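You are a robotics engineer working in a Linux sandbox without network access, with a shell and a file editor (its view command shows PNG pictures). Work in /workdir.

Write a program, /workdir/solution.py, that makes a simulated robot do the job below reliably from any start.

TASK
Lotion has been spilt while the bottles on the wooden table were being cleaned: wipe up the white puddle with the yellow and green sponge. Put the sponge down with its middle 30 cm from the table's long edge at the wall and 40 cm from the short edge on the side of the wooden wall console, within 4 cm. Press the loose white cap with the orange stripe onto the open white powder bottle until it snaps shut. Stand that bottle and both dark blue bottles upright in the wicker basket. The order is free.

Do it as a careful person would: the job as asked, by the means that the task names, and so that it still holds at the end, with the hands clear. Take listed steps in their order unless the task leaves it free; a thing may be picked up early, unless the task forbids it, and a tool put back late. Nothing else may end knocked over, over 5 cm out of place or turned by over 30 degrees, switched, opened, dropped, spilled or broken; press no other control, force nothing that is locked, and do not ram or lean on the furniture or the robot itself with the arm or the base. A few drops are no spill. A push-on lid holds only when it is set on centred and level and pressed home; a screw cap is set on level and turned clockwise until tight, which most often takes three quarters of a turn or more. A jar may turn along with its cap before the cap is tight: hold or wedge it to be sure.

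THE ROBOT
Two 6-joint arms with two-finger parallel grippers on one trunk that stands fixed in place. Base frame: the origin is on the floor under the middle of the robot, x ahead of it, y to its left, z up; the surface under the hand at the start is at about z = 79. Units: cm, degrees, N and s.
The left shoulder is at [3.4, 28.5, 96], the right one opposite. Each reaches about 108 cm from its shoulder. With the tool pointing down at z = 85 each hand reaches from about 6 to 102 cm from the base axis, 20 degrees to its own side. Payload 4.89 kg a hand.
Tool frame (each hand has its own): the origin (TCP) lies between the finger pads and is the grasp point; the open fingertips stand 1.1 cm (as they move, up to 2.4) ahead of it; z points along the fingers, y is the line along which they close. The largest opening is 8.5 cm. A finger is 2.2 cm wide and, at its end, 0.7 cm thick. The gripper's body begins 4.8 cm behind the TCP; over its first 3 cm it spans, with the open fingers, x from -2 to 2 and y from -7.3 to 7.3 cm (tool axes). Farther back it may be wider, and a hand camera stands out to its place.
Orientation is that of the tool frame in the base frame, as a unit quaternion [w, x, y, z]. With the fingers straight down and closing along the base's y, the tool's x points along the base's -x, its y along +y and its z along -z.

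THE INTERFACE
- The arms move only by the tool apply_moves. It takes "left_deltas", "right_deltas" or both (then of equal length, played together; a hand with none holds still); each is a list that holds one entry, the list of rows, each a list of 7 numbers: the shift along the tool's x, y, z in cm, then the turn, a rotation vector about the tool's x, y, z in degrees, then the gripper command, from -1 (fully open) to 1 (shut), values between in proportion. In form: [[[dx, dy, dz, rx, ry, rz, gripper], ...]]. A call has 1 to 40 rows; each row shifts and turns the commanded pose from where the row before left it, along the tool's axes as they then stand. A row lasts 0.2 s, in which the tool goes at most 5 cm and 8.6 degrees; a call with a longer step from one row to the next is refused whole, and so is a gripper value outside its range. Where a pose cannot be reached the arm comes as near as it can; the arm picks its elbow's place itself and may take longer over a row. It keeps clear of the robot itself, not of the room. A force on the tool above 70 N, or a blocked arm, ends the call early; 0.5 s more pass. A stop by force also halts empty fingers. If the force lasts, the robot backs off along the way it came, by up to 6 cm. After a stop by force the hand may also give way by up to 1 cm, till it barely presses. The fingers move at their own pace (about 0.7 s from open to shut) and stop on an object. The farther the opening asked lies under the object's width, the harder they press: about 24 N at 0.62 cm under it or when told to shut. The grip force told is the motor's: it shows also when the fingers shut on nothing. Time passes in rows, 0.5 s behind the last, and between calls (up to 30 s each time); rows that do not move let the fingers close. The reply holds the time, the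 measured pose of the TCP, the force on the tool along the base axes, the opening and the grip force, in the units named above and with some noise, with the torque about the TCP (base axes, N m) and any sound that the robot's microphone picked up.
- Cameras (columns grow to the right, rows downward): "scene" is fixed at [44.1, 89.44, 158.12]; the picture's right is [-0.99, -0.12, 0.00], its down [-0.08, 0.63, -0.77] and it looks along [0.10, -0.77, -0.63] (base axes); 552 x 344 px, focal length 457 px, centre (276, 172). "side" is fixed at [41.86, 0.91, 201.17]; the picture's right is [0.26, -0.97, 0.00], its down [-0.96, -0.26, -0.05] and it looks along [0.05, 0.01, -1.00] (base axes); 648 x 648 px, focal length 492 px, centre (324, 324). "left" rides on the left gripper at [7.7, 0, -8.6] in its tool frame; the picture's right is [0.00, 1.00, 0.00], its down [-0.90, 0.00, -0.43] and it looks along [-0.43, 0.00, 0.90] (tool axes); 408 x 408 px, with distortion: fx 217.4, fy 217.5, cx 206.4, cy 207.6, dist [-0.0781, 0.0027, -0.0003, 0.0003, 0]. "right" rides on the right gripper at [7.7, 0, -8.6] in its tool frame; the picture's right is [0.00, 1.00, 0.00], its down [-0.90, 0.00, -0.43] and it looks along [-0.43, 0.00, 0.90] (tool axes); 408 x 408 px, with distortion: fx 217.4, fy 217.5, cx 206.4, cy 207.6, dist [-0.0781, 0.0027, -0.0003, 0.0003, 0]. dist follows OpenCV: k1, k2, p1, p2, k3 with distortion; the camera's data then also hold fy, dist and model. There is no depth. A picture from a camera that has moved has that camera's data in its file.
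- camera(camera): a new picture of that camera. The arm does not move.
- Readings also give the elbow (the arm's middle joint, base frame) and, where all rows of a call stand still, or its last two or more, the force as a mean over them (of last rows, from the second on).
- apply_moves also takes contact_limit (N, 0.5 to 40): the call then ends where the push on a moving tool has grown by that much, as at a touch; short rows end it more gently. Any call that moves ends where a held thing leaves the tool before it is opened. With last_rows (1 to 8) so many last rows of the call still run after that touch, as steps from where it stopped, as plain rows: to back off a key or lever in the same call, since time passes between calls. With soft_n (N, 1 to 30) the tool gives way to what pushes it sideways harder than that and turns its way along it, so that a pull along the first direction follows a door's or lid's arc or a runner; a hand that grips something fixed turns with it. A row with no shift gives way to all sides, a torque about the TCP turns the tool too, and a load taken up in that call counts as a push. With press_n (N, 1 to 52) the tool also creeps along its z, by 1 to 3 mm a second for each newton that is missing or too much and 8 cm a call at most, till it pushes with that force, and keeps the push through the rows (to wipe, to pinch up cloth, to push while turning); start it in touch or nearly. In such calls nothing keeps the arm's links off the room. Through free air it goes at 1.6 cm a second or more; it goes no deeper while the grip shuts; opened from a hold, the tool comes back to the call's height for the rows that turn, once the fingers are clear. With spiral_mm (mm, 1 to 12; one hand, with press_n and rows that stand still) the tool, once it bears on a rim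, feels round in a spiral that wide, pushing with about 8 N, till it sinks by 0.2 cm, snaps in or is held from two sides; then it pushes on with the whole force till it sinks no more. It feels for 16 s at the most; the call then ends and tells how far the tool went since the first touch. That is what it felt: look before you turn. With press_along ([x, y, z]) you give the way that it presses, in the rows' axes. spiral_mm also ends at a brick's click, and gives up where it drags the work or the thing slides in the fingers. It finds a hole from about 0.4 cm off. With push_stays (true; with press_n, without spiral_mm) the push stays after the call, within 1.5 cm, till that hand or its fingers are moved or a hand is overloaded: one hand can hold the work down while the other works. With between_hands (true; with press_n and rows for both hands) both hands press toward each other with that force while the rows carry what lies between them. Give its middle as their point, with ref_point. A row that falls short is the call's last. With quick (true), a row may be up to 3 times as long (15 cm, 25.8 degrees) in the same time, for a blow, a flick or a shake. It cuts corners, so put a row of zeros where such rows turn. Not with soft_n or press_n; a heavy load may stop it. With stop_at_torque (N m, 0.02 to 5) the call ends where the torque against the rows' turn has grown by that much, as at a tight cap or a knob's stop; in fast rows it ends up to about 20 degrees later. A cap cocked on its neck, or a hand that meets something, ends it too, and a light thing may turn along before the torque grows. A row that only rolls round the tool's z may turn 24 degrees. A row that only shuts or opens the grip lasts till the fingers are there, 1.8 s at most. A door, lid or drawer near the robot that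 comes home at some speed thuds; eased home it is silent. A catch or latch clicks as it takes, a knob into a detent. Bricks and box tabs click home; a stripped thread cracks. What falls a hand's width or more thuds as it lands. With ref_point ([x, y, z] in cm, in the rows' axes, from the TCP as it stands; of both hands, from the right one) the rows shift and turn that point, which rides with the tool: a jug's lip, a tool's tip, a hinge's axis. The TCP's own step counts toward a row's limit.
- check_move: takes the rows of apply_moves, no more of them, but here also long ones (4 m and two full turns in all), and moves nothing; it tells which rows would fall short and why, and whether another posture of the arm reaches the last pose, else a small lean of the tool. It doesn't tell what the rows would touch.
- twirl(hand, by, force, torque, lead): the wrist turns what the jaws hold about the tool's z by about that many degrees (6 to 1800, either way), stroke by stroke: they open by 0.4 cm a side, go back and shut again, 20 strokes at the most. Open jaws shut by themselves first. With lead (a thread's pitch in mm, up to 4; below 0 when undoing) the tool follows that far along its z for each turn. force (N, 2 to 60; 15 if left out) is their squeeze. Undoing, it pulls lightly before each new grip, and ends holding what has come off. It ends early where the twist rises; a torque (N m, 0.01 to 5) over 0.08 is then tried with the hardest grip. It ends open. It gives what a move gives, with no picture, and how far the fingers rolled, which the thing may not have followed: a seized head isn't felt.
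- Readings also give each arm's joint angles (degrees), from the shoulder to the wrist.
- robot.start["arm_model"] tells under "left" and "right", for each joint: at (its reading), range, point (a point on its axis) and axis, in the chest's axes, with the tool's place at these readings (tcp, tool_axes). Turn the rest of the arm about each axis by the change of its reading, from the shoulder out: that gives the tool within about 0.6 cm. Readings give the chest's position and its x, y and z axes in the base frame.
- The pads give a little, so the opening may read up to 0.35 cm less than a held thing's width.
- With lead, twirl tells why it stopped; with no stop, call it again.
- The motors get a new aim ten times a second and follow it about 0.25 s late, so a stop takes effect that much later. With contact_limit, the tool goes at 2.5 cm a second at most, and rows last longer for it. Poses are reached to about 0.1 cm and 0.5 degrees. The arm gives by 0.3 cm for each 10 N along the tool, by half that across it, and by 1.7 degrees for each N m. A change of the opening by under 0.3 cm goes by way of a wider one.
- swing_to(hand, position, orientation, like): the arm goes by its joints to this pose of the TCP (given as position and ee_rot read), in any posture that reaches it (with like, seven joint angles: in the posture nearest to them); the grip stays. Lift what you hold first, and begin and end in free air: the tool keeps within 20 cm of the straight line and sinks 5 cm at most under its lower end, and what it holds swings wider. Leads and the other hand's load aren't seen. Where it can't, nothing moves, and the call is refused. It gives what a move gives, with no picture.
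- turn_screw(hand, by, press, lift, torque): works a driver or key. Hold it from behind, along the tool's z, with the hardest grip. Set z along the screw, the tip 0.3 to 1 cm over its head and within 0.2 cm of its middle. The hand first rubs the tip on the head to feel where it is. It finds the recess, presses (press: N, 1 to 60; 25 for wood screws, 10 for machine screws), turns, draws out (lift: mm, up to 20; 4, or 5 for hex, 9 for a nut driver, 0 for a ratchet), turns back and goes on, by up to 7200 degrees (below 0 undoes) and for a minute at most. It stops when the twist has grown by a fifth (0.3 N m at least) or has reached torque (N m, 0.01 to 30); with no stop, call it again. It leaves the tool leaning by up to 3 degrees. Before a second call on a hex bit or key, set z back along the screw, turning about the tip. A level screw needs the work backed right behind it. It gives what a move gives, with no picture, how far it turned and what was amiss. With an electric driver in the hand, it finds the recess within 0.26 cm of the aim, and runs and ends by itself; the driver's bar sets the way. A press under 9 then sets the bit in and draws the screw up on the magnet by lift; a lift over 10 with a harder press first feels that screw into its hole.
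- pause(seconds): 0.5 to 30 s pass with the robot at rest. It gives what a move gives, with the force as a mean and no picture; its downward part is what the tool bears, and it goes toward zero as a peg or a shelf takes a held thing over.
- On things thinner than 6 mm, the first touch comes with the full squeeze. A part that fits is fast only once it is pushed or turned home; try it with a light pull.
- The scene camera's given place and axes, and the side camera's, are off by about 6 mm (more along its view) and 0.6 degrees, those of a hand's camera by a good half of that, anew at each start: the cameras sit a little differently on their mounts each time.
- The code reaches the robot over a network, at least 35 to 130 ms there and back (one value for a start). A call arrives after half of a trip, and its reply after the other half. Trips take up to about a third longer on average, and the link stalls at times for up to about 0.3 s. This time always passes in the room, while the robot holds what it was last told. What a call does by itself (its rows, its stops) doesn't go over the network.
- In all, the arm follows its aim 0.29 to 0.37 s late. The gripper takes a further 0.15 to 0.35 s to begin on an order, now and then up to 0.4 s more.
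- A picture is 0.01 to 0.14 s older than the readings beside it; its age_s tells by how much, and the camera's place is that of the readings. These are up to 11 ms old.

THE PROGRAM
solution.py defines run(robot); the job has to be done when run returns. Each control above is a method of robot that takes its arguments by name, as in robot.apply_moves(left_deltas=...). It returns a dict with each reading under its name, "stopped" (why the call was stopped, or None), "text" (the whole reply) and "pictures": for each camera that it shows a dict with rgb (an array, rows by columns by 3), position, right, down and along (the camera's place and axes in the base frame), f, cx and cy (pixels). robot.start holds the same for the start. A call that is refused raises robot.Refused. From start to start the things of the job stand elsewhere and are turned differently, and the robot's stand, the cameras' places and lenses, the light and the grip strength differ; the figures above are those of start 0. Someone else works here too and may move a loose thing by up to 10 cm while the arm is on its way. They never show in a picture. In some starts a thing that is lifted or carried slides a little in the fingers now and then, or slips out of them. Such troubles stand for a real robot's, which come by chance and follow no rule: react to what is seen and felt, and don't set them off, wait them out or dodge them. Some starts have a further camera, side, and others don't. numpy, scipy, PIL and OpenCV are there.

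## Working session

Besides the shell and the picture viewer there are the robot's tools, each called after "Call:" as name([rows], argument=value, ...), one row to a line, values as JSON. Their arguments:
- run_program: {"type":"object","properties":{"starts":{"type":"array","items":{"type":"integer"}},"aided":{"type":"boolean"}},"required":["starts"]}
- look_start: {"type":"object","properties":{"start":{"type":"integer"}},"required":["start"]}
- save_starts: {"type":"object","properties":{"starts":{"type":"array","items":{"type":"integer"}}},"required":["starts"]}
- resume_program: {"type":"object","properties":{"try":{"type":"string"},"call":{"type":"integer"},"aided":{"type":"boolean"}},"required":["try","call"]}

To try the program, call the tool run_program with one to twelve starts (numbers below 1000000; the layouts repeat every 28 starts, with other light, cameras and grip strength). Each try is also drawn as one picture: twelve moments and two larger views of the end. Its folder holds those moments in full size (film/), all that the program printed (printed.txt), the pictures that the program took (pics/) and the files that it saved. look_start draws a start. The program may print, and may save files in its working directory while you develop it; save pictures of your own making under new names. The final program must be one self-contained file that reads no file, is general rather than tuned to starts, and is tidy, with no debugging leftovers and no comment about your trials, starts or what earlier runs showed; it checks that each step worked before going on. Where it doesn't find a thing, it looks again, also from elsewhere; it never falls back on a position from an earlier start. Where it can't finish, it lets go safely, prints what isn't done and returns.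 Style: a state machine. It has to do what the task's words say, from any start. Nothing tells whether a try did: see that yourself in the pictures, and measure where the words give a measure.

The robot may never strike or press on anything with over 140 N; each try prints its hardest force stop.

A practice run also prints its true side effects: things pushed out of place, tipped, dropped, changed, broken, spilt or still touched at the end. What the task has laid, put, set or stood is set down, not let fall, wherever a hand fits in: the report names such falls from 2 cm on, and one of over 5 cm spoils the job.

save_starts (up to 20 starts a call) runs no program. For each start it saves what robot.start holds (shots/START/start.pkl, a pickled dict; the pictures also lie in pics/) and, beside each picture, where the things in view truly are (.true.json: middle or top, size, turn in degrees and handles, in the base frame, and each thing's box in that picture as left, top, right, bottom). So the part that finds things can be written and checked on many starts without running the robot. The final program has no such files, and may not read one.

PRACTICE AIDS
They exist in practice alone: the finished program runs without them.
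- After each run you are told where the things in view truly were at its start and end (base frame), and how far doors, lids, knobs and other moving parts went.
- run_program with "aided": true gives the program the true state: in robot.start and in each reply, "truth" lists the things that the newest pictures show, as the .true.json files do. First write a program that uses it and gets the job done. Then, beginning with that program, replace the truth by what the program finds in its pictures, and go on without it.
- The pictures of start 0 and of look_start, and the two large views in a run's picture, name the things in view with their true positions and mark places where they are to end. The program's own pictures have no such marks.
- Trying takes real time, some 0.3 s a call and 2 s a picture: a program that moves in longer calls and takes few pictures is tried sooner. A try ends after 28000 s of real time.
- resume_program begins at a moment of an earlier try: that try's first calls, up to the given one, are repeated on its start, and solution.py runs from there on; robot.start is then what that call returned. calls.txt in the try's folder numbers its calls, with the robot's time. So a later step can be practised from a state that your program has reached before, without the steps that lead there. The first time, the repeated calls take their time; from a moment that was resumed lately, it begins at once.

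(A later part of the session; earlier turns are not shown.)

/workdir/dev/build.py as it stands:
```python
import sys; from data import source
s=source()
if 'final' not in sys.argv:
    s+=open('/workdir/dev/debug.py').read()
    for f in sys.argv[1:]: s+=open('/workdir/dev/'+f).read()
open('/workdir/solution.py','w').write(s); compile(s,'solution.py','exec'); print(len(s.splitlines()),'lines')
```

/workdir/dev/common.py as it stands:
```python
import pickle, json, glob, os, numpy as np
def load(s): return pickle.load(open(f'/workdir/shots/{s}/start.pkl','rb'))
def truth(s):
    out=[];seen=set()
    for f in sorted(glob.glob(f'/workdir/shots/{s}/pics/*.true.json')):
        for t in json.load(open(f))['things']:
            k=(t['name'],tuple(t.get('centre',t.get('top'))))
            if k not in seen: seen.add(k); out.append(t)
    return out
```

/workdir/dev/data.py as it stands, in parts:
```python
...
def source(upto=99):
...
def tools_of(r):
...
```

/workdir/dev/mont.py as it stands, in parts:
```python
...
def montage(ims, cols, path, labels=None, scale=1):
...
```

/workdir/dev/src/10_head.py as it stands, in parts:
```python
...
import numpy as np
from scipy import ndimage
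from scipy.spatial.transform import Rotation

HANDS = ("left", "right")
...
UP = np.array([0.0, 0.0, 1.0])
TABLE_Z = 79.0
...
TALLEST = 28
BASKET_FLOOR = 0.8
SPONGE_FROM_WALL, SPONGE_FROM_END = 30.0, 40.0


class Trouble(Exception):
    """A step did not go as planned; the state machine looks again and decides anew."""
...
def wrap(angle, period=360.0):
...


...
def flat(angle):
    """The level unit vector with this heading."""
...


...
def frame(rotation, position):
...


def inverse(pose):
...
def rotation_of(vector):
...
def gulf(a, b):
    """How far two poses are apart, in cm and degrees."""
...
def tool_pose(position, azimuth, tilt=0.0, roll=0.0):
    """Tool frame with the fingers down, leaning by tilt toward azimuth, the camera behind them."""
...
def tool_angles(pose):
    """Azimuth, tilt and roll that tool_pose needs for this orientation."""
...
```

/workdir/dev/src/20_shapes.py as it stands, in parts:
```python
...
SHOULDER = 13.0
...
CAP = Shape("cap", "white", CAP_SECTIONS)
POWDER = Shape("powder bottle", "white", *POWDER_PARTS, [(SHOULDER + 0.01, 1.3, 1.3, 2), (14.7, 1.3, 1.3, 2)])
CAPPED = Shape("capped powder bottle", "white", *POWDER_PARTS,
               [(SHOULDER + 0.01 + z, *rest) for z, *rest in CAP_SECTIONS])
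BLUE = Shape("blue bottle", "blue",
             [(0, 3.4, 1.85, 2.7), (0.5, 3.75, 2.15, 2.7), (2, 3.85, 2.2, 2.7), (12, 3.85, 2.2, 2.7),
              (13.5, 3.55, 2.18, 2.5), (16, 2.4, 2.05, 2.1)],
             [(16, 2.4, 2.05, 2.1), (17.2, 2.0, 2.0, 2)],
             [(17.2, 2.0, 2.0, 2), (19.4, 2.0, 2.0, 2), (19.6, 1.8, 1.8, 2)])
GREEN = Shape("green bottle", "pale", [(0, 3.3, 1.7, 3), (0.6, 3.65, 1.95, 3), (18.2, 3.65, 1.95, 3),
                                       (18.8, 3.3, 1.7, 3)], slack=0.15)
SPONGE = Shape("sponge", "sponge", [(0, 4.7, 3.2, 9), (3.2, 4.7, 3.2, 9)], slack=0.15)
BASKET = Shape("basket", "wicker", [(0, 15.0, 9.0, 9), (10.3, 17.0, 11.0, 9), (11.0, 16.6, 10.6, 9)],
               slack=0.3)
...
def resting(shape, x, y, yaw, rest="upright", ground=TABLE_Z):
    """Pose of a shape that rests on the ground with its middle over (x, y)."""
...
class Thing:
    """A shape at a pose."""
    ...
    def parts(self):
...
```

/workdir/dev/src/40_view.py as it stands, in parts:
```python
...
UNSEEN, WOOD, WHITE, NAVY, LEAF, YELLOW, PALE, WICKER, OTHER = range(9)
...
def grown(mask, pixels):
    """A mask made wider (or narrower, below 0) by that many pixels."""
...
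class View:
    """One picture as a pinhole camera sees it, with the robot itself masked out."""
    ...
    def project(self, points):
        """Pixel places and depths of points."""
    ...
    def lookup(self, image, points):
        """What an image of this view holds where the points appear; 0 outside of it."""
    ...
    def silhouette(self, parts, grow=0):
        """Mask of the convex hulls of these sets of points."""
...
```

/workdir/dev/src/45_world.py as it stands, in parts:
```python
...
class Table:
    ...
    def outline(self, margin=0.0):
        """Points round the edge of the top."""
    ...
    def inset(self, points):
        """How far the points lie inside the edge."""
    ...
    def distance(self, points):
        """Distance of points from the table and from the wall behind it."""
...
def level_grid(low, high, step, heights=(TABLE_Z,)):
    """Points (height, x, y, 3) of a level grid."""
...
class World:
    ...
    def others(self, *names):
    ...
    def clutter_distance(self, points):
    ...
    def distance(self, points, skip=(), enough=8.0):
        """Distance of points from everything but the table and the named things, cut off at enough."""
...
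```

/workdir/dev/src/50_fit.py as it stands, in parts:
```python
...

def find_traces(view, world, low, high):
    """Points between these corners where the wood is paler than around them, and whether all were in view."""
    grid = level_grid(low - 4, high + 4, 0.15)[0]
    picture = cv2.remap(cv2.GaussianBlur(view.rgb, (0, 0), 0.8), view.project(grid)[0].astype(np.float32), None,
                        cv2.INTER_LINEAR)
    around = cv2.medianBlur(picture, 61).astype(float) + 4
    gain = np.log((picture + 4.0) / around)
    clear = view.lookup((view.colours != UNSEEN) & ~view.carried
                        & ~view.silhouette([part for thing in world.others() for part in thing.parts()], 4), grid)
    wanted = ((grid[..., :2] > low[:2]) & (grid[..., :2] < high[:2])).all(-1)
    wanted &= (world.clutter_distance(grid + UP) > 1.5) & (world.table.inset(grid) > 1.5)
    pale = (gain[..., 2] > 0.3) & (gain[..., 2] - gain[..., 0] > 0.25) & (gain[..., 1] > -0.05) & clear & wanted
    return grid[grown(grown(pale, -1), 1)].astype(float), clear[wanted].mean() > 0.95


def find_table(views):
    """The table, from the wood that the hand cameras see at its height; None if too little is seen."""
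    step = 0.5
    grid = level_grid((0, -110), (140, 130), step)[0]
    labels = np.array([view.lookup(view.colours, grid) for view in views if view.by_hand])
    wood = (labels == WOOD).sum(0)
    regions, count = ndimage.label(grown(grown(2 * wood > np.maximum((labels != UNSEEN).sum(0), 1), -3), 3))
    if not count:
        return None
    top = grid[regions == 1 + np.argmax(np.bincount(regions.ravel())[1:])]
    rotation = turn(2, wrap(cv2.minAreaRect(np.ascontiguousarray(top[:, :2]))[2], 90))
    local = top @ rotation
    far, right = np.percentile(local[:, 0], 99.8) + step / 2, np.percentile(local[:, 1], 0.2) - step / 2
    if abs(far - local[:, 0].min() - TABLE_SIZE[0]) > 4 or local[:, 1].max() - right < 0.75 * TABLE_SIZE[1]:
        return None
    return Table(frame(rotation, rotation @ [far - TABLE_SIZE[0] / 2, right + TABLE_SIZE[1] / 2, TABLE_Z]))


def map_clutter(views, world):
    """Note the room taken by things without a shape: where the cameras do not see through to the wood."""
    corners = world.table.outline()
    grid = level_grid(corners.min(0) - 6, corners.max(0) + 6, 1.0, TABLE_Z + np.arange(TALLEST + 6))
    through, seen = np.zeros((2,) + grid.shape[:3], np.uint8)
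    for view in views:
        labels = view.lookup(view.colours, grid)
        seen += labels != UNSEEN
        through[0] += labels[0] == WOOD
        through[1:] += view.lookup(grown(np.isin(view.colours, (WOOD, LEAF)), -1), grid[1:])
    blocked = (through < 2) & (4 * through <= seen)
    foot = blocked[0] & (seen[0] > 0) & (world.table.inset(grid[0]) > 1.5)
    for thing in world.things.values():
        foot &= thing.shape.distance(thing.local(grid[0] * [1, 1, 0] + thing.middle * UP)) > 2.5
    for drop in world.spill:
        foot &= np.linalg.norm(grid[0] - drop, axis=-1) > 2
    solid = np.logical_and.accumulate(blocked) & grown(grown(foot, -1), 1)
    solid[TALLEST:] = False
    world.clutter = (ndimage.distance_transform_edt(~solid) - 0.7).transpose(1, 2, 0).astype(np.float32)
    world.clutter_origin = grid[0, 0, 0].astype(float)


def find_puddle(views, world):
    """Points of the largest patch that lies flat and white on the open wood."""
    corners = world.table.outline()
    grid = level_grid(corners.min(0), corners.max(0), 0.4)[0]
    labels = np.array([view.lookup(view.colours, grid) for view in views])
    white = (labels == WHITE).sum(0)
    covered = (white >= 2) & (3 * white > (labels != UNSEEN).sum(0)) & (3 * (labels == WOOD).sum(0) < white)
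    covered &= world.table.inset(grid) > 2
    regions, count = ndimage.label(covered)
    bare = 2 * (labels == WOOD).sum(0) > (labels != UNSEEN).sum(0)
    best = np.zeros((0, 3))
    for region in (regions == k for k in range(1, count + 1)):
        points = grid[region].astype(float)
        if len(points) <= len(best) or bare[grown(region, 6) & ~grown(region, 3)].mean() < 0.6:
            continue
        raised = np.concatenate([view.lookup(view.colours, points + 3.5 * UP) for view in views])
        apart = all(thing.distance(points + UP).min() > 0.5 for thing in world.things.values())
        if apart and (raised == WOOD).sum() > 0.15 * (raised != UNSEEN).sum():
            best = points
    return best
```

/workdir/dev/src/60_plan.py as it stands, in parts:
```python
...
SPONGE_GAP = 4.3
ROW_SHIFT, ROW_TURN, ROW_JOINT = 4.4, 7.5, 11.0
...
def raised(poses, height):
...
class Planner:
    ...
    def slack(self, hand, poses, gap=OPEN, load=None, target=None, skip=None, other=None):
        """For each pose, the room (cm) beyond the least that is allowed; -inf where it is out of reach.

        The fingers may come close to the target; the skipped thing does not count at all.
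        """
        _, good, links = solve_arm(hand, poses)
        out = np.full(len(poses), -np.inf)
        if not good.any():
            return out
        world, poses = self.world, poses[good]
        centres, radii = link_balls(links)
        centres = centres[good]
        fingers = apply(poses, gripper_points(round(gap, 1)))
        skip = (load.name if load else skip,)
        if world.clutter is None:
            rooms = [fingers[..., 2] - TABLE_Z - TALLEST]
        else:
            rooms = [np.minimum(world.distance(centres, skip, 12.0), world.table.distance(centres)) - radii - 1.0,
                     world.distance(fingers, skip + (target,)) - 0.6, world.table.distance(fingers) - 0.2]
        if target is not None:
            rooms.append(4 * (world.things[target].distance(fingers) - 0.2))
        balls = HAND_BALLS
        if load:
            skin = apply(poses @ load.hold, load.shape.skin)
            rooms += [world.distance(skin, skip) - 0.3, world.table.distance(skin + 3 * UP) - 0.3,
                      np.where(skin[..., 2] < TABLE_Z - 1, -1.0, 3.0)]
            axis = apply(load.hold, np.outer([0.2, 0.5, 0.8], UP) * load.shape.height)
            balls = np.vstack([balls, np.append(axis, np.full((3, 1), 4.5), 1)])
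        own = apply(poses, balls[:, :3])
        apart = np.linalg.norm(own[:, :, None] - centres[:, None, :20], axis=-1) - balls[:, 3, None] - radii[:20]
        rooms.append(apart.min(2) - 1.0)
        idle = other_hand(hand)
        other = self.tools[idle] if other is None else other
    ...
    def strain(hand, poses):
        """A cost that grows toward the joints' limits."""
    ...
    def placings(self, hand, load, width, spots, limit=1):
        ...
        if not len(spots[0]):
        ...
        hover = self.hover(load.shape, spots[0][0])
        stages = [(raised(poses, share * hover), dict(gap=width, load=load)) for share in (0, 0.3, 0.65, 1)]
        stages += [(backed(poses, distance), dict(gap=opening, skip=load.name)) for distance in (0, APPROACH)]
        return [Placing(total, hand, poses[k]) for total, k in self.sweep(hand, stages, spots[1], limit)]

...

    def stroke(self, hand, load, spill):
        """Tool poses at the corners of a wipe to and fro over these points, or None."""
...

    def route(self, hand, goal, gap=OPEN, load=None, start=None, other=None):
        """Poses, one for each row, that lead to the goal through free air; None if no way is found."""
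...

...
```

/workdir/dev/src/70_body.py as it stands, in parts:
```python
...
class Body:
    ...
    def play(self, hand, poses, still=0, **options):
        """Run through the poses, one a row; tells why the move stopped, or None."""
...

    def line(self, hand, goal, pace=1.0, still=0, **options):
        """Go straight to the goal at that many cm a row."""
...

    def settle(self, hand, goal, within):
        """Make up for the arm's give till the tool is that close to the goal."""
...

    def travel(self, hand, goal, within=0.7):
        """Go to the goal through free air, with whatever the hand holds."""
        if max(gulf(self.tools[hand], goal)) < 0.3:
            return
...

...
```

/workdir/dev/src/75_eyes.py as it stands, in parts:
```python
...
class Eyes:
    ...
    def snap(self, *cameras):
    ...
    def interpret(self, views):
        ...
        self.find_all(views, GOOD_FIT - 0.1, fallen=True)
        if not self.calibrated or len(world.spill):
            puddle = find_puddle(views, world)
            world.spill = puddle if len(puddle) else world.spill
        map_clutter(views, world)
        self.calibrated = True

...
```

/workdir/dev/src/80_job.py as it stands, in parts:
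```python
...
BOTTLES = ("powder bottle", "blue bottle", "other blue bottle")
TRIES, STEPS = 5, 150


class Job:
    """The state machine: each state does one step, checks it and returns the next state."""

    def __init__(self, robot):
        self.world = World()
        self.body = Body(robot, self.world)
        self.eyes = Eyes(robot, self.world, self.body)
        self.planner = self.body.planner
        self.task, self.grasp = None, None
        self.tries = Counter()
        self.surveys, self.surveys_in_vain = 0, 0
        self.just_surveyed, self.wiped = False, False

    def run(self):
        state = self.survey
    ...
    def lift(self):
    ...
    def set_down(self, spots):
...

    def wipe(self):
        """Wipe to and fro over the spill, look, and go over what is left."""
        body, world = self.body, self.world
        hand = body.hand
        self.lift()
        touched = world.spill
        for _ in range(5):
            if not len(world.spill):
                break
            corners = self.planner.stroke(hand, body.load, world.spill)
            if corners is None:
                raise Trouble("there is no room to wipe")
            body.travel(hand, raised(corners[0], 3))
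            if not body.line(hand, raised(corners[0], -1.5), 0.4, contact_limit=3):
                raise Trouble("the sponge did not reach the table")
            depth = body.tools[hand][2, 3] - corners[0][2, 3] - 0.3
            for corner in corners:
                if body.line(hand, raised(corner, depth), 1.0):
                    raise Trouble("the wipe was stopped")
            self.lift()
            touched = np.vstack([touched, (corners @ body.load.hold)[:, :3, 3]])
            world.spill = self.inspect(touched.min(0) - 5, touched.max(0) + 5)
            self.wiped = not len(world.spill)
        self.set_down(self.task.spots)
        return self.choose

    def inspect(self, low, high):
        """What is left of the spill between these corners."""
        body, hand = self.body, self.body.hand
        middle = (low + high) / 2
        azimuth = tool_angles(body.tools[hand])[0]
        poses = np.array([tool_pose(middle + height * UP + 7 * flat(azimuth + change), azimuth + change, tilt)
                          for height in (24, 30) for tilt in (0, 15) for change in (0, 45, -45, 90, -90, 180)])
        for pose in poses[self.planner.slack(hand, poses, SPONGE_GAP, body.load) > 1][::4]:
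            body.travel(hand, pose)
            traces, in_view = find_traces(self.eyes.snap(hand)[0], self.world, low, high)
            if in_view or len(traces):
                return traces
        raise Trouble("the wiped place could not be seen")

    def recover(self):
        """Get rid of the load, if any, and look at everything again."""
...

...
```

Call:
run_program(starts=[100,101,102,103], aided=true)

```text
start 100: the program ran to its end; ended at 786 s after 425 calls; force stops 0; side effects: none; picture: runs/010_start100/film.png
truly, at the start (base frame, cm): sponge middle [52.7, -27.0, 80.6]; wooden table top [70.0, 10.0, 79.0], turned -90.0 degrees; powder bottle middle [86.0, 20.8, 86.3], turned -145.0 degrees; wicker basket middle [45.6, 22.5, 84.5], turned 32.0 degrees; lotion bottle middle [101.1, 11.6, 88.4], turned 27.0 degrees; lotion bottle middle [83.7, -9.6, 88.4], turned 54.0 degrees; bottle cap middle [83.7, -9.6, 97.5], turned 54.0 degrees; wet wipe middle [55.1, -44.5, 82.6], its own corners [[49.1, -41.8, 81.6], [61.2, -43.2, 81.6], [61.6, -39.7, 82.7], [50.4, -40.7, 83.1]], 47% lying open; bottle cap middle [77.0, 7.0, 81.0], turned -90.0 degrees; wet wipes pack middle [54.7, -45.8, 81.2], turned -7.0 degrees; wet wipe middle [54.6, -46.8, 81.5], its own corners [[48.5, -45.0, 81.6], [60.9, -46.5, 81.6], [61.4, -41.6, 81.4], [49.1, -40.0, 81.4]], 67% lying open
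truly, at the end (base frame, cm): sponge middle [73.2, -16.7, 80.6]; wooden table top [70.0, 10.0, 79.0], turned -90.0 degrees; powder bottle middle [47.4, 23.1, 87.1], turned 127.0 degrees; wicker basket middle [45.6, 22.5, 84.5], turned 32.0 degrees; lotion bottle middle [37.5, 17.5, 89.2], turned -69.0 degrees; lotion bottle middle [53.0, 27.7, 89.2], turned 127.0 degrees; wipes lid middle [53.9, -52.1, 84.5], turned to 163.2 degrees (shut 0.0, open 172.0)
truly, parts that move: wipes lid turns from 0 (shut) to 172 (open) degrees: 163.2 at the start, 163.2 to 163.2 on the way, 163.2 at the end; flip lid turns from 0 (shut) to 150 (open) degrees: -0 at the start, -0 to -0 on the way, -0 at the end
Trouble: there is no room to wipe
Trouble: there is no room to wipe
Trouble: there is no room to wipe
Trouble: there is no room to wipe
Trouble: there is no room to wipe
Not done: capping the powder bottle; wiping up the puddle; putting the sponge in its place.
calls 425 t 785.9 cpu 45

start 101: the program ran to its end; ended at 718 s after 425 calls; force stops 0; side effects: none; picture: runs/010_start101/film.png
truly, at the start (base frame, cm): sponge middle [45.2, -21.6, 80.6]; wooden table top [65.0, 10.0, 79.0], turned -90.0 degrees; powder bottle middle [76.4, -1.7, 86.3], turned -161.0 degrees; wicker basket middle [36.3, 18.6, 84.5], turned -76.0 degrees; lotion bottle middle [97.4, 7.7, 88.4], turned 43.0 degrees; lotion bottle middle [98.2, -2.5, 88.4], turned 1.0 degrees; flip lid middle [84.2, 25.2, 96.9], turned to -0.0 degrees (shut 0.0, open 150.0); wet wipe middle [50.1, -44.5, 82.6], its own corners [[44.1, -41.8, 81.6], [56.2, -43.3, 81.6], [56.6, -39.7, 82.7], [45.4, -40.7, 83.1]], 47% lying open
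truly, at the end (base frame, cm): sponge middle [72.8, -24.8, 80.6]; wooden table top [65.0, 10.0, 79.0], turned -90.0 degrees; powder bottle middle [36.2, 18.6, 87.1], turned -166.0 degrees; wicker basket middle [36.3, 18.6, 84.5], turned -76.0 degrees; lotion bottle middle [34.2, 28.1, 89.2], turned -165.0 degrees; lotion bottle middle [38.8, 9.4, 89.2], turned 15.0 degrees; wipes lid middle [48.9, -52.1, 84.5], turned to 163.2 degrees (shut 0.0, open 172.0)
truly, parts that move: flip lid turns from 0 (shut) to 150 (open) degrees: -0 at the start, -0 to -0 on the way, -0 at the end; wipes lid turns from 0 (shut) to 172 (open) degrees: 163.2 at the start, 163.2 to 163.2 on the way, 163.2 at the end; spray bottle trigger turns from 0 (shut) to 20 (open) degrees: -0 at the start, -0 to -0 on the way, -0 at the end
Trouble: there is no room to wipe
Trouble: there is no room to wipe
Trouble: there is no room to wipe
Trouble: there is no room to wipe
Not done: capping the powder bottle; wiping up the puddle.
calls 425 t 718.4 cpu 33

start 102: the program ran to its end; ended at 737 s after 430 calls; force stops 0; side effects: none; picture: runs/010_start102/film.png
truly, at the start (base frame, cm): sponge middle [51.3, -13.7, 80.6]; wooden table top [70.0, 15.0, 79.0], turned -90.0 degrees; powder bottle middle [90.4, 34.4, 86.3], turned -49.0 degrees; wicker basket middle [48.5, 22.9, 84.5], turned 60.0 degrees; lotion bottle middle [85.8, 8.8, 88.4], turned 124.0 degrees; lotion bottle middle [83.6, -4.0, 88.4], turned 13.0 degrees; bottle cap middle [83.6, -4.0, 97.5], turned 13.0 degrees; wet wipe middle [55.1, -39.5, 82.6], its own corners [[49.1, -36.8, 81.6], [61.2, -38.2, 81.6], [61.6, -34.7, 82.7], [50.4, -35.7, 83.1]], 47% lying open; wet wipes pack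 middle [54.7, -40.8, 81.2], turned -7.0 degrees; bottle cap middle [85.8, 8.8, 97.5], turned 124.0 degrees; wipes lid middle [53.9, -47.1, 84.5], turned to 163.2 degrees (shut 0.0, open 172.0)
truly, at the end (base frame, cm): sponge middle [69.7, -7.7, 80.6]; wooden table top [70.0, 15.0, 79.0], turned -90.0 degrees; powder bottle middle [48.5, 22.7, 87.1], turned -31.0 degrees; wicker basket middle [48.5, 22.9, 84.5], turned 60.0 degrees; lotion bottle middle [43.7, 14.6, 89.2], turned 148.0 degrees; lotion bottle middle [53.1, 31.2, 89.2], turned -26.0 degrees
truly, parts that move: wipes lid turns from 0 (shut) to 172 (open) degrees: 163.2 at the start, 163.2 to 163.2 on the way, 163.2 at the end; flip lid turns from 0 (shut) to 150 (open) degrees: -0 at the start, -0 to -0 on the way, -0 at the end
Trouble: there is no room to wipe
Trouble: there is no room to wipe
Trouble: there is no room to wipe
Trouble: there is no room to wipe
Trouble: there is no room to wipe
Not done: capping the powder bottle; wiping up the puddle; putting the sponge in its place.
calls 430 t 736.8 cpu 41

start 103: the program ran to its end; ended at 861 s after 495 calls; force stops 0; side effects: none; picture: runs/010_start103/film.png
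truly, at the start (base frame, cm): sponge middle [54.8, 10.6, 80.6]; wooden table top [70.0, 15.0, 79.0], turned -90.0 degrees; powder bottle middle [96.6, 3.6, 86.3], turned -29.0 degrees; wicker basket middle [50.9, 38.6, 84.5], turned 9.0 degrees; lotion bottle middle [103.6, -9.3, 88.4], turned -16.0 degrees; lotion bottle middle [85.6, 16.1, 88.4], turned 166.0 degrees; bottle cap middle [85.6, 16.1, 97.5], turned 166.0 degrees; flip lid middle [93.5, 33.5, 96.9], turned to -0.0 degrees (shut 0.0, open 150.0); bottle cap middle [77.0, 12.0, 81.0], turned -90.0 degrees; lotion bottle middle [93.5, 33.5, 87.7], turned -90.0 degrees; nail brush middle [80.0, 47.0, 80.7], turned -20.0 degrees
truly, at the end (base frame, cm): sponge middle [69.3, -3.7, 80.6]; wooden table top [70.0, 15.0, 79.0], turned -90.0 degrees; powder bottle middle [50.9, 38.7, 87.1], turned 85.0 degrees; wicker basket middle [50.9, 38.6, 84.5], turned 9.0 degrees; lotion bottle middle [41.7, 37.4, 89.2], turned 89.0 degrees; lotion bottle middle [60.3, 40.3, 89.2], turned -81.0 degrees; bottle cap middle [41.7, 37.4, 98.3], turned 89.0 degrees; bottle cap middle [60.3, 40.3, 98.3], turned -81.0 degrees
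truly, parts that move: flip lid turns from 0 (shut) to 150 (open) degrees: -0 at the start, -0 to -0 on the way, -0 at the end; wipes lid turns from 0 (shut) to 172 (open) degrees: 163.2 at the start, 163.2 to 163.2 on the way, 163.2 at the end
Trouble: the wiped place could not be seen
Trouble: the wiped place could not be seen
Trouble: the wiped place could not be seen
Trouble: the wiped place could not be seen
Trouble: there is no room to wipe
Not done: capping the powder bottle; wiping up the puddle; putting the sponge in its place.
calls 495 t 861.1 cpu 30
```

```bash
cd /workdir; wc -l dev/src/*; grep -v " pic " runs/010_start100/log.txt | sed -n '13,62p' | cut -c1-190
```

```text
  110 dev/src/10_head.py
  115 dev/src/20_shapes.py
   91 dev/src/30_arm.py
  124 dev/src/40_view.py
   73 dev/src/45_world.py
  285 dev/src/50_fit.py
  297 dev/src/60_plan.py
  101 dev/src/70_body.py
  133 dev/src/75_eyes.py
  267 dev/src/80_job.py
 1596 total
20 45.8 r 17 [38.05, -69.86, 122.05] F [0.0, -0.7, 0.4] gap 8.52 0.0   
    basket [45.5, 22.4, 84.5] yaw 32 lean 0.0 err [-0.08, -0.1, 0.0] yaw 0 truetilt 0
    blue bottle [101.0, 11.5, 88.8] yaw 27 lean 0.0 err [-0.05, -0.12, 0.0] yaw 0 truetilt 0
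    other blue bottle [83.6, -9.7, 88.8] yaw 55 lean 0.0 err [-0.07, -0.12, 0.0] yaw 1 truetilt 0
    green bottle [93.5, 34.3, 88.4] yaw 90 lean 0.0 
    powder bottle [86.0, 20.7, 86.4] yaw 34 lean 0.0 err [-0.03, -0.1, 0.05] yaw -1 truetilt 0
    cap [77.0, 6.8, 81.0] yaw 89 lean 0.0 
    sponge [52.7, -27.2, 80.6] yaw 113 lean 0.0 err [-0.05, -0.21, 0.0] yaw 0 truetilt None
    table [69.25, 10.25] spill 149 ['scene', 'side'] {'left': [-0.6, -0.1, -0.3, 0.2, 0.0, 0.2], 'right': [-0.1, -0.1, 0.0, -0.1, -0.2, -0.2]}
   plan powder bottle put left 0.0 [34.0, -0.0, 0.0] 4.1
== take powder bottle
25 52.1 r 2 [38.06, -69.86, 122.04] F [0.08, 0.17, 0.09] gap 8.52 0.1   
26 57.6 l 23 [86.04, 20.67, 97.29] F [-1.0, 0.1, 0.0] gap 8.51 0.0   
    powder bottle [86.0, 20.7, 86.4] yaw 34 lean 0.0 err [-0.03, -0.09, 0.05] yaw -1 truetilt 0
30 59.3 l 2 [86.15, 20.74, 95.95] F [-0.5, -0.1, -0.3] gap 8.51 0.2   
31 62.7 l 13 [86.07, 20.76, 90.27] F [0.6, 0.0, -0.1] gap 8.51 0.1 {'contact_limit': 6}  
33 64.8 l 1 [86.07, 20.76, 90.26] F [-0.05, 0.13, -0.2] gap 3.99 40.2   
== put powder bottle
34 66.6 l 5 [86.07, 20.66, 93.17] F [-0.1, 0.7, -2.1] gap 3.96 40.2   
35 73.2 l 28 [45.79, 22.25, 103.71] F [0.1, 0.0, -2.2] gap 3.96 40.6   
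    load Rating(share=np.float64(0.9253731343283582), count=62)
    powder bottle [45.7, 22.3, 99.8] yaw -58 lean 0.8 err [-0.06, -0.01, 0.04] yaw 0 truetilt 0
39 74.7 l 1 [45.73, 22.42, 103.72] F [-1.2, 0.4, -1.9] gap 3.96 40.3   
40 80.9 l 30 [45.63, 22.51, 91.08] F [0.0, -0.3, -2.7] gap 3.96 40.2 {'contact_limit': 3.5} stopped in row 28 (left hand): the force on the tool changed by as much as was asked; the commande
41 82.5 l 1 [45.63, 22.51, 91.11] F [0.2, 0.0, -0.61] gap 6.59 0.2   
42 84.9 l 8 [45.42, 22.56, 98.08] F [-0.6, 0.7, -0.7] gap 6.59 0.0   
    powder bottle [47.3, 23.1, 87.1] yaw 126 lean 0.0 err [-0.1, -0.02, 0.05] yaw -1 truetilt 0
   plan blue bottle put left 0.7 [12.0, 45.0, 0.0] 4.1
== take blue bottle
46 88.0 r 2 [38.06, -69.86, 122.04] F [0.11, -0.06, 0.06] gap 8.52 0.0   
47 89.3 l 1 [45.42, 22.56, 98.09] F [-0.11, -0.09, -0.08] gap 8.52 0.0   
48 93.6 l 17 [96.11, 10.59, 101.43] F [0.0, -0.3, -0.2] gap 8.52 0.0   
    blue bottle [101.0, 11.5, 88.8] yaw 23 lean 0.0 err [-0.07, -0.08, 0.0] yaw -4 truetilt 0
52 95.3 l 2 [96.98, 11.07, 100.57] F [0.2, -0.4, 0.6] gap 8.52 0.0   
53 98.7 l 13 [100.95, 11.75, 96.56] F [-0.8, 0.2, 0.5] gap 8.52 0.1 {'contact_limit': 6}  
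54 100.0 l 2 [101.05, 11.46, 96.46] F [0.8, -0.3, -0.2] gap 8.52 0.2   
56 102.8 l 1 [101.05, 11.52, 96.54] F [-0.09, 0.53, 0.02] gap 4.09 39.6   
== put blue bottle
57 104.7 l 5 [101.14, 11.42, 99.43] F [-0.1, 0.5, -3.9] gap 4.09 39.2   
58 111.8 l 31 [37.44, 17.26, 110.05] F [0.5, 0.3, -3.6] gap 4.07 38.4   
    load Rating(share=np.float64(0.8378378378378378), count=106)
    blue bottle [37.3, 17.0, 102.4] yaw -73 lean 1.1 err [-0.13, -0.14, 0.08] yaw -4 truetilt 0
62 113.4 l 1 [37.49, 17.7, 110.0] F [-0.4, 0.0, -4.7] gap 4.07 38.3   
63 119.6 l 30 [37.46, 17.77, 97.36] F [0.5, -0.9, -3.5] gap 4.07 38.6 {'contact_limit': 3.5} stopped in row 28 (left hand): the force on the tool changed by as much as was asked; the command
64 121.1 l 1 [37.45, 17.76, 97.38] F [0.02, 0.01, -0.85] gap 6.66 0.1   
65 123.5 l 8 [37.12, 22.8, 102.21] F [0.9, 0.1, 0.8] gap 6.66 0.1   
    blue bottle [37.4, 17.3, 89.6] yaw -72 lean 0.0 err [-0.05, -0.18, 0.0] yaw -3 truetilt 0
   plan other blue bottle put right 0.1 [40.0, 15.0, 0.0] 4.1
== take other blue bottle
69 130.0 l 18 [37.89, 69.92, 122.11] F [0.1, -0.5, -0.3] gap 6.66 0.1   
```

```bash
cd /workdir; grep -A22 -m1 "== take sponge" runs/010_start100/log.txt | grep -v " pic " | cut -c1-170; echo; grep -A42 -m1 "== wipe" runs/010_start103/log.txt | cut -c1-170
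cat > dev/rep.py <<'E'
"replay helpers: pictures of a run"
from data import *
exec(source(75))
SH={s.name:s for s in (CAP,POWDER,CAPPED,BLUE,GREEN,SPONGE,BASKET)}
def pics(run):
    return pickle.load(open(glob.glob(f'/workdir/runs/*{run}')[-1]+'/pics.pkl' if not os.path.isdir(str(run)) else run+'/pics.pkl','rb'))
def view(p,mount=None):
    p=dict(p,rgb=cv2.imdecode(p['png'],1)); T={n:Thing(SH[s],P) for n,(s,P) in p['things'].items()}
    v=View(p['cam'],p,p['mount'] if mount is None else mount,*tools_of(p['read']),[T[p['load']]] if p['load'] else []); v.things=T; return v
def overlay(v,things=None,gamma=0.7):
    im=(255*(v.rgb/255.)**gamma).astype(np.uint8)
    for t in (things if things is not None else v.things.values()):
        for q in outline(v,t)[1]: cv2.circle(im,(int(q[0]+.5),int(q[1]+.5)),1,(255,0,0),-1)
    return im
def last(s): return sorted(glob.glob(f'/workdir/runs/*_start{s}'))[-1]
if __name__=='__main__':
    P=pics(last(sys.argv[1])); idx=list(map(int,sys.argv[2:]))
    ims=[overlay(view(P[i])) for i in idx]
    ims=[cv2.resize(i,None,fx=448/max(i.shape),fy=448/max(i.shape),interpolation=cv2.INTER_AREA) for i in ims]
    montage(ims,min(4,len(ims)),'/workdir/dev/m1.png',idx)
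E
```

```text
== take sponge
91 167.0 r 1 [53.91, 26.22, 104.14] F [-0.24, -0.03, -0.03] gap 8.51 0.0   
92 173.7 r 29 [51.9, -25.7, 88.87] F [0.3, 0.3, 0.1] gap 8.51 0.0   
    sponge [52.8, -27.1, 80.6] yaw 113 lean 0.0 err [0.05, -0.13, 0.0] yaw 0 truetilt None
96 175.6 r 2 [52.13, -25.97, 87.58] F [0.5, 0.7, -0.1] gap 8.51 0.1   
97 179.0 r 13 [52.7, -27.28, 82.03] F [0.2, -0.4, -0.1] gap 8.51 0.0 {'contact_limit': 6}  
98 180.2 r 2 [52.76, -27.06, 81.82] F [-0.3, 0.3, 0.5] gap 8.51 0.0   
100 182.1 r 1 [52.75, -27.04, 82.03] F [-0.27, 0.35, 2.8] gap 4.48 7.4   
== wipe sponge
101 183.9 r 5 [52.68, -27.11, 84.69] F [-0.4, -0.6, -0.4] gap 4.46 6.4   
102 190.4 r 28 [71.85, -13.32, 85.28] F [0.3, -0.1, -0.1] gap 4.46 5.9   
103 193.2 r 12 [71.8, -13.47, 82.34] F [0.1, 0.0, 0.9] gap 4.46 6.3 {'contact_limit': 3} stopped in row 11 (right hand): the force on the tool changed by as much as was a
104 194.2 r 1 [71.86, -13.35, 82.12] F [-0.6, -0.9, 3.5] gap 4.5 7.6   
105 198.0 r 15 [59.31, -20.61, 82.11] F [2.1, 0.8, 2.4] gap 4.44 6.6   
106 199.5 r 3 [60.41, -22.55, 82.05] F [-0.8, 2.4, 3.5] gap 4.47 7.6   
107 203.3 r 15 [72.91, -15.32, 81.98] F [-2.5, -1.5, 4.7] gap 4.47 7.3   
108 205.1 r 5 [70.75, -11.42, 82.12] F [0.8, -1.8, 2.9] gap 4.47 7.3   
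109 208.9 r 15 [58.13, -18.63, 82.11] F [2.5, 0.6, 3.8] gap 4.43 7.2   
110 210.7 r 5 [58.16, -18.6, 84.93] F [0.4, 0.2, 0.4] gap 4.43 6.1   

== wipe sponge
101 188.2 r 5 [54.88, 10.53, 84.82] F [-0.6, 0.2, 0.7] gap 4.47 6.0   
102 191.6 r 13 [59.46, -17.75, 84.95] F [0.1, -0.6, 0.0] gap 4.47 6.4   
103 194.0 r 12 [59.48, -17.61, 82.27] F [-0.1, 0.1, 1.5] gap 4.47 6.8 {'contact_limit': 3} stopped in row 10 (right hand): the force on the tool changed by as much as was
104 194.9 r 1 [59.44, -17.6, 82.12] F [-0.1, -0.1, 3.6] gap 4.53 7.6   
105 198.6 r 15 [69.86, -7.28, 82.03] F [-0.3, -2.0, 3.6] gap 4.53 7.4   
106 199.8 r 3 [68.59, -5.81, 82.03] F [0.9, -2.4, 2.8] gap 4.53 7.1   
107 203.4 r 15 [58.04, -16.1, 82.13] F [1.3, 1.3, 2.4] gap 4.53 7.5   
108 205.1 r 5 [60.82, -18.95, 82.07] F [-1.4, 1.9, 3.3] gap 4.53 7.2   
109 208.8 r 15 [71.41, -8.66, 82.0] F [-1.9, -1.7, 3.2] gap 4.53 7.2   
110 210.4 r 5 [71.43, -8.58, 84.85] F [0.0, -0.5, 0.2] gap 4.48 6.3   
111 212.9 r 9 [69.69, -7.58, 102.9] F [0.3, 0.5, -0.5] gap 4.48 5.5   
112 pic right 46
113 217.7 r 20 [69.61, -17.53, 102.86] F [-0.5, 0.1, -0.4] gap 4.48 6.8   
114 pic right 47
    traces 277 [73.1, -3.9, 79.0]
115 220.8 r 11 [62.89, -1.5, 85.01] F [-0.3, 0.1, -0.9] gap 4.48 6.4   
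116 223.3 r 12 [62.9, -1.49, 82.3] F [0.1, -0.5, 1.5] gap 4.48 7.0 {'contact_limit': 3} stopped in row 10 (right hand): the force on the tool changed by as much as was as
117 224.2 r 1 [62.86, -1.43, 82.07] F [0.5, -0.7, 4.5] gap 4.5 7.5   
118 228.4 r 18 [79.45, -6.0, 82.02] F [-1.4, 0.7, 3.2] gap 4.5 7.1   
119 229.4 r 2 [79.86, -4.93, 82.06] F [-1.3, -0.7, 2.3] gap 4.5 7.4   
120 233.7 r 18 [63.32, -0.28, 82.03] F [2.5, 0.0, 3.0] gap 4.5 7.6   
121 235.0 r 3 [62.59, -2.44, 82.03] F [0.3, 1.5, 3.9] gap 4.5 7.5   
122 239.2 r 18 [79.04, -7.17, 81.99] F [-2.0, 1.8, 4.1] gap 4.5 7.4   
123 240.9 r 5 [79.21, -7.16, 84.86] F [-0.2, -1.0, -0.2] gap 4.46 6.5   
124 243.6 r 10 [75.61, -11.53, 102.84] F [0.0, 0.1, -0.1] gap 4.46 6.5   
125 pic right 48
126 248.4 r 20 [66.97, -16.41, 102.88] F [1.1, 0.1, -0.6] gap 4.46 6.1   
127 pic right 49
128 251.6 r 12 [72.22, -15.7, 102.94] F [0.1, 0.2, 0.0] gap 4.46 6.6   
129 pic right 50
    traces 8 [84.5, -7.4, 79.0]
130 254.6 r 11 [81.61, -2.54, 84.88] F [0.0, -0.2, -0.6] gap 4.46 6.1   
131 257.1 r 12 [81.63, -2.68, 82.27] F [-0.2, 0.7, 1.5] gap 4.46 7.3 {'contact_limit': 3} stopped in row 10 (right hand): the force on the tool changed by as much as was 
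132 258.0 r 1 [81.61, -2.58, 82.09] F [0.8, -1.0, 2.4] gap 4.54 7.6   
133 260.8 r 11 [86.62, -11.22, 82.08] F [-0.1, 2.3, 3.0] gap 4.54 7.3   
134 261.9 r 2 [87.55, -10.81, 82.0] F [-2.6, 0.1, 3.6] gap 4.54 7.1   
135 264.7 r 11 [82.66, -2.06, 82.06] F [1.1, -1.3, 3.1] gap 4.54 6.7   
136 266.0 r 3 [80.51, -3.15, 82.08] F [1.4, 1.3, 2.1] gap 4.54 7.2   
137 268.9 r 11 [85.56, -11.91, 81.94] F [-1.9, 2.7, 3.9] gap 4.54 7.3   
138 270.5 r 5 [85.56, -12.02, 84.77] F [0.3, 0.1, -0.6] gap 4.5 6.1   
139 273.2 r 10 [76.38, -15.8, 102.91] F [-0.2, 1.1, -0.7] gap 4.5 6.3   
140 pic right 51
```

```bash
cd /workdir/dev; grep -B6 -m1 "no room" ../runs/010_start100/log.txt | cut -c1-120;grep -B5 -m1 "no room" ../runs/010_start101/log.txt | cut -c1-120; python - <<'E'
from rep import *
P=pics(last(103)); Q=pics(last(100)); R=pics(last(101))
ims=[overlay(view(p)) for p in (P[46],P[47],P[48],P[49],Q[46],Q[47],R[46],R[47])]
montage(ims,4,'m1.png',range(8))
E
```

```text
119 239.7 r 9 [81.0, -11.56, 82.05] F [0.7, -2.6, 3.1] gap 4.49 7.1   
120 247.1 r 33 [49.46, -20.13, 82.07] F [1.9, 0.0, 4.3] gap 4.49 7.5   
121 248.9 r 5 [49.2, -20.13, 84.99] F [0.4, -0.4, 0.4] gap 4.43 6.3   
122 252.3 r 13 [73.0, -17.99, 102.96] F [0.5, 0.6, 0.6] gap 4.43 6.2   
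123 pic right 47
    traces 82 [73.1, -21.1, 79.0]
!! wipe there is no room to wipe
176 331.2 r 13 [74.73, -24.65, 81.81] F [-0.5, 0.4, -0.6] gap 8.53 0.1 {'contact_limit': 6}  
177 pic right 62
178 332.9 r 1 [74.79, -24.6, 81.98] F [-0.23, -0.24, 2.72] gap 4.65 7.7   
== wipe sponge
179 334.6 r 5 [74.7, -24.63, 84.72] F [0.2, 0.2, -0.3] gap 4.55 6.0   
!! wipe there is no room to wipe
```

View /workdir/dev/m1.png

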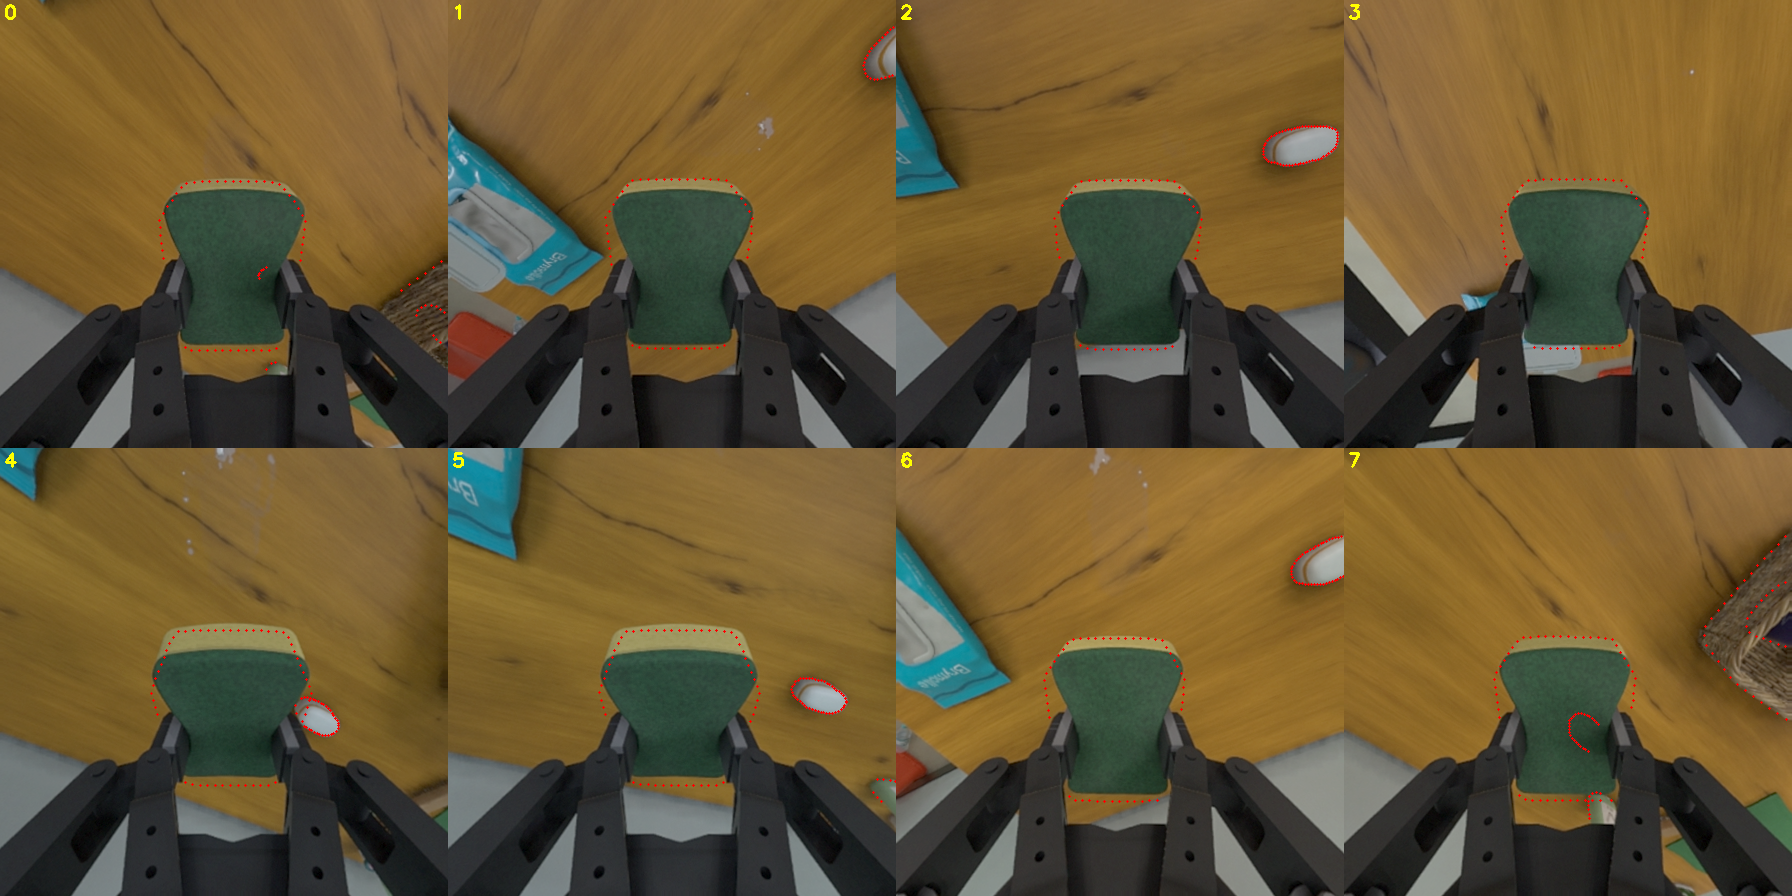

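```bash
cd /workdir/dev; cat > ed.py <<'E'
import glob
def sub(n,a,b,cnt=1):
    f=glob.glob(f'/workdir/dev/src/{n}_*.py')[0]; s=open(f).read()
    assert a in s,('NOT FOUND',n,a[:60]); open(f,'w').write(s.replace(a,b) if cnt==0 else s.replace(a,b,cnt))
def between(n,a,b,new):
    f=glob.glob(f'/workdir/dev/src/{n}_*.py')[0]; s=open(f).read()
    i=s.index(a); j=s.index(b,i+1) if b else len(s); open(f,'w').write(s[:i]+new+s[j:])
E
python - <<'E'
from ed import *
sub(60,"rooms += [world.distance(skin, skip) - 0.3,","rooms += [world.distance(skin, skip + (target,)) - 0.3,")
sub(60,"The fingers may come close to the target; the skipped thing does not count at all.","The fingers may come close to the target and the load may touch it; the skipped thing does not count.")
sub(60,'''        stages = [(raised(poses, share * hover), dict(gap=width, load=load)) for share in (0, 0.3, 0.65, 1)]
''','''        onto = "powder bottle" if spots[0][0][2, 3] > TABLE_Z + SHOULDER - 1 and load.shape is CAP else None
        stages = [(raised(poses, share * hover), dict(gap=width, load=load, target=onto))
                  for share in (0, 0.3, 0.65, 1)]
''')
sub(60,"dict(gap=opening, skip=load.name))","dict(gap=opening, skip=load.name, target=onto))\n                  ")
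between(60,"    def stroke(","    def route(",'''    def stroke(self, hand, load, patch):
        """Tool poses at the corners of a wipe over these points, or None.

        A puddle is crossed in three lanes; a small patch is covered by the sponge and rubbed to and fro.
        """
        best = (np.inf, None)
        for yaw in range(0, 360, 15):
            along, across = flat(yaw), flat(yaw + 90)
            u, v = patch @ along, patch @ across
            middle = np.array([u.min() + u.max(), v.min() + v.max()]) / 2
            if len(patch) * SPILL_STEP ** 2 > 6:
                reach, lane = np.ptp(u) / 2 + SPONGE.half[0], max(np.ptp(v) / 2 - 0.8, 1.2)
                corners = [(-reach - 0.8, 0), (reach - 1, 0), (reach - 1, lane), (-reach, lane), (-reach, -lane),
                           (reach - 2, -lane)]
            else:
                corners = [(0, 0), (2.5, 0), (-2.5, 0), (0, 1), (0, -1), (0, 0)]
            poses = np.array([resting(SPONGE, *(a * along + b * across)[:2], yaw) for a, b in middle + corners])
            poses = poses @ inverse(load.hold)
            between = np.vstack([poses, (poses[1:] + poses[:-1]) / 2, raised(poses, 4)])
            room = self.slack(hand, between, SPONGE_GAP, load).min()
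            cost = (self.strain(hand, poses).max() + max(3 - room, 0) + 0.5 * np.ptp(v)
                    + abs(wrap(yaw - self.world.things[load.name].yaw)) / 200)
            if room > -0.3 and cost < best[0]:
                best = (cost, poses)
        return best[1]

''')
sub(60,"world.table.distance(fingers) - 0.2]","4 * (world.table.distance(fingers + 0.3 * UP) - 0.4)]")
between(50,"def find_traces","def find_table",'''def find_traces(view, world, middle, radius):
    """Points around the middle where the wood is paler than nearby, and the points that were in view."""
    grid = level_grid(middle - radius - 4, middle + radius + 4, SPILL_STEP)[0]
    picture = cv2.remap(cv2.GaussianBlur(view.rgb, (0, 0), 0.7), view.project(grid)[0].astype(np.float32), None,
                        cv2.INTER_LINEAR)
    gain = np.log((picture + 4.0) / (cv2.medianBlur(picture, 61) + 4.0))
    covered = view.carried | view.silhouette([part for thing in world.others() for part in thing.parts()], 5)
    clear = view.lookup(grown((view.colours != UNSEEN) & ~covered, -3), grid)
    clear &= (np.linalg.norm(grid - middle, axis=-1) < radius) & (world.table.inset(grid) > 1.5)
    for rise in np.linspace(0, 0.25, 8):
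        clear &= world.clutter_distance(grid + rise * (view.pose[:3, 3] - grid) + 0.6 * UP) > 1
    pale = (gain[..., 2] > 0.3) & (gain[..., 2] - gain[..., 0] > 0.22) & (gain[..., 1] > -0.05) & clear
    return grown(grown(pale, -1), 1), clear, grid.astype(float)


''')
sub(50,'"""Points around the middle where the wood is paler than nearby, and the points that were in view."""','"""On a grid round the middle: where the wood is paler than nearby, what is in view, and the grid itself."""')
sub(50,"grid = level_grid(corners.min(0), corners.max(0), 0.4)[0]","grid = level_grid(corners.min(0), corners.max(0), 2 * SPILL_STEP)[0]")
sub(50,'''            best = points
    return best
''','''            best = points
    return (best[:, None] + SPILL_STEP * np.array([[-1, -1, 0], [-1, 1, 0], [1, -1, 0], [1, 1, 0]]) / 2).reshape(-1, 3)
''')
sub(50,'''    for drop in world.spill:
''','''    for drop in world.spill[::4]:
''')
sub(10,"BASKET_FLOOR = 0.8\n","BASKET_FLOOR = 0.8\nSPILL_STEP = 0.2\n")
between(80,"    def wipe(","    def recover(",'''    def wipe(self):
        """Wipe over the spill, look, go over what is left, and put the sponge in its place."""
        world = self.world
        self.lift()
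        for round_number in range(6):
            if not len(world.spill):
                break
            self.puddle = world.spill.mean(0) if self.puddle is None else self.puddle
            for patch in patches(world.spill)[:5]:
                self.rub(patch)
            traces = self.inspect()
            self.wiped = len(traces) * SPILL_STEP ** 2 < FEW_DROPS
            world.spill = traces[:0] if self.wiped and round_number >= 2 else traces
        self.set_down(self.task.spots)
        return self.choose

    def rub(self, patch):
        body, hand = self.body, self.body.hand
        corners = self.planner.stroke(hand, body.load, patch)
        if corners is None:
            return
        body.travel(hand, raised(corners[0], 3))
        if not body.line(hand, raised(corners[0], -1.5), 0.4, contact_limit=3):
            raise Trouble("the sponge did not reach the table")
        depth = body.tools[hand][2, 3] - corners[0][2, 3] - 0.5
        if body.lines(hand, raised(corners, depth), 0.7):
            raise Trouble("the wipe was stopped")
        self.lift()

    def inspect(self):
        """What is left round the place of the puddle, looking past the sponge from several places."""
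        body, hand, radius = self.body, self.body.hand, 18
        azimuth = tool_angles(body.tools[hand])[0]
        traces = seen = False
        for change in (0, 45, -45, 90, -90, 135, -135, 180):
            poses = np.array([tool_pose(self.puddle + 29 * UP + ahead * flat(azimuth + change), azimuth + change)
                              for ahead in (-1, 9, 19)])
            for pose in poses[self.planner.slack(hand, poses, SPONGE_GAP, body.load) > 1]:
                body.travel(hand, pose)
                pale, clear, grid = find_traces(self.eyes.snap(hand)[0], self.world, self.puddle, radius)
                traces, seen = traces | pale, seen | clear
            if np.any(seen) and seen[np.linalg.norm(grid - self.puddle, axis=-1) < radius - 5].mean() > 0.85:
                return grid[traces]
        raise Trouble("the wiped place could not be seen")

''')
sub(80,"self.just_surveyed, self.wiped = False, False","self.just_surveyed, self.wiped, self.puddle = False, False, None")
sub(80,"TRIES, STEPS = 5, 150\n",'''TRIES, STEPS = 5, 150
FEW_DROPS = 0.8


def patches(points):
    """The points in groups that one rub can cover, the largest first; a puddle stays in one piece."""
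    groups = fcluster(linkage(points, "single"), 1.0, "distance") if len(points) > 1 else np.ones(len(points), int)
    pieces = sorted((points[groups == k] for k in np.unique(groups)), key=len, reverse=True)
    merged = []
    for piece in pieces:
        near = [k for k, other in enumerate(merged) if np.linalg.norm(other.mean(0) - piece.mean(0)) < 2.5]
        if near:
            merged[near[0]] = np.vstack([merged[near[0]], piece])
        else:
            merged.append(piece)
    return merged
''')
sub(10,"from scipy import ndimage\n","from scipy import ndimage\nfrom scipy.cluster.hierarchy import fcluster, linkage\n")
between(70,"    def line(","    def settle(",'''    def lines(self, hand, corners, pace=1.0, still=0, **options):
        """Go straight from corner to corner at that many cm a row."""
        poses = []
        for start, goal in zip([self.aims[hand], *corners], corners):
            shift = goal[:3, 3] - start[:3, 3]
            spin = Rotation.from_matrix(start[:3, :3].T @ goal[:3, :3]).as_rotvec(True)
            count = int(max(np.linalg.norm(shift) / pace, np.linalg.norm(spin) / min(3 * pace, ROW_TURN))) + 1
            poses += [frame(start[:3, :3] @ rotation_of(spin * k / count), start[:3, 3] + shift * k / count)
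                      for k in range(1, count + 1)]
        return self.play(hand, poses, still, **options)

    def line(self, hand, goal, pace=1.0, still=0, **options):
        return self.lines(hand, [goal], pace, still, **options)

''')
sub(70,"if max(gulf(self.tools[hand], goal)) < 0.3:","if (gulf(self.tools[hand], goal) < [0.5, 1.0]).all():")
sub(75,'''        if not self.calibrated or len(world.spill):
            puddle = find_puddle(views, world)
            world.spill = puddle if len(puddle) else world.spill
''','''        puddle = find_puddle(views, world)
        if len(puddle) * SPILL_STEP ** 2 > 2:
            world.spill = puddle
''')
E
python build.py
```

```text
1694 lines
```

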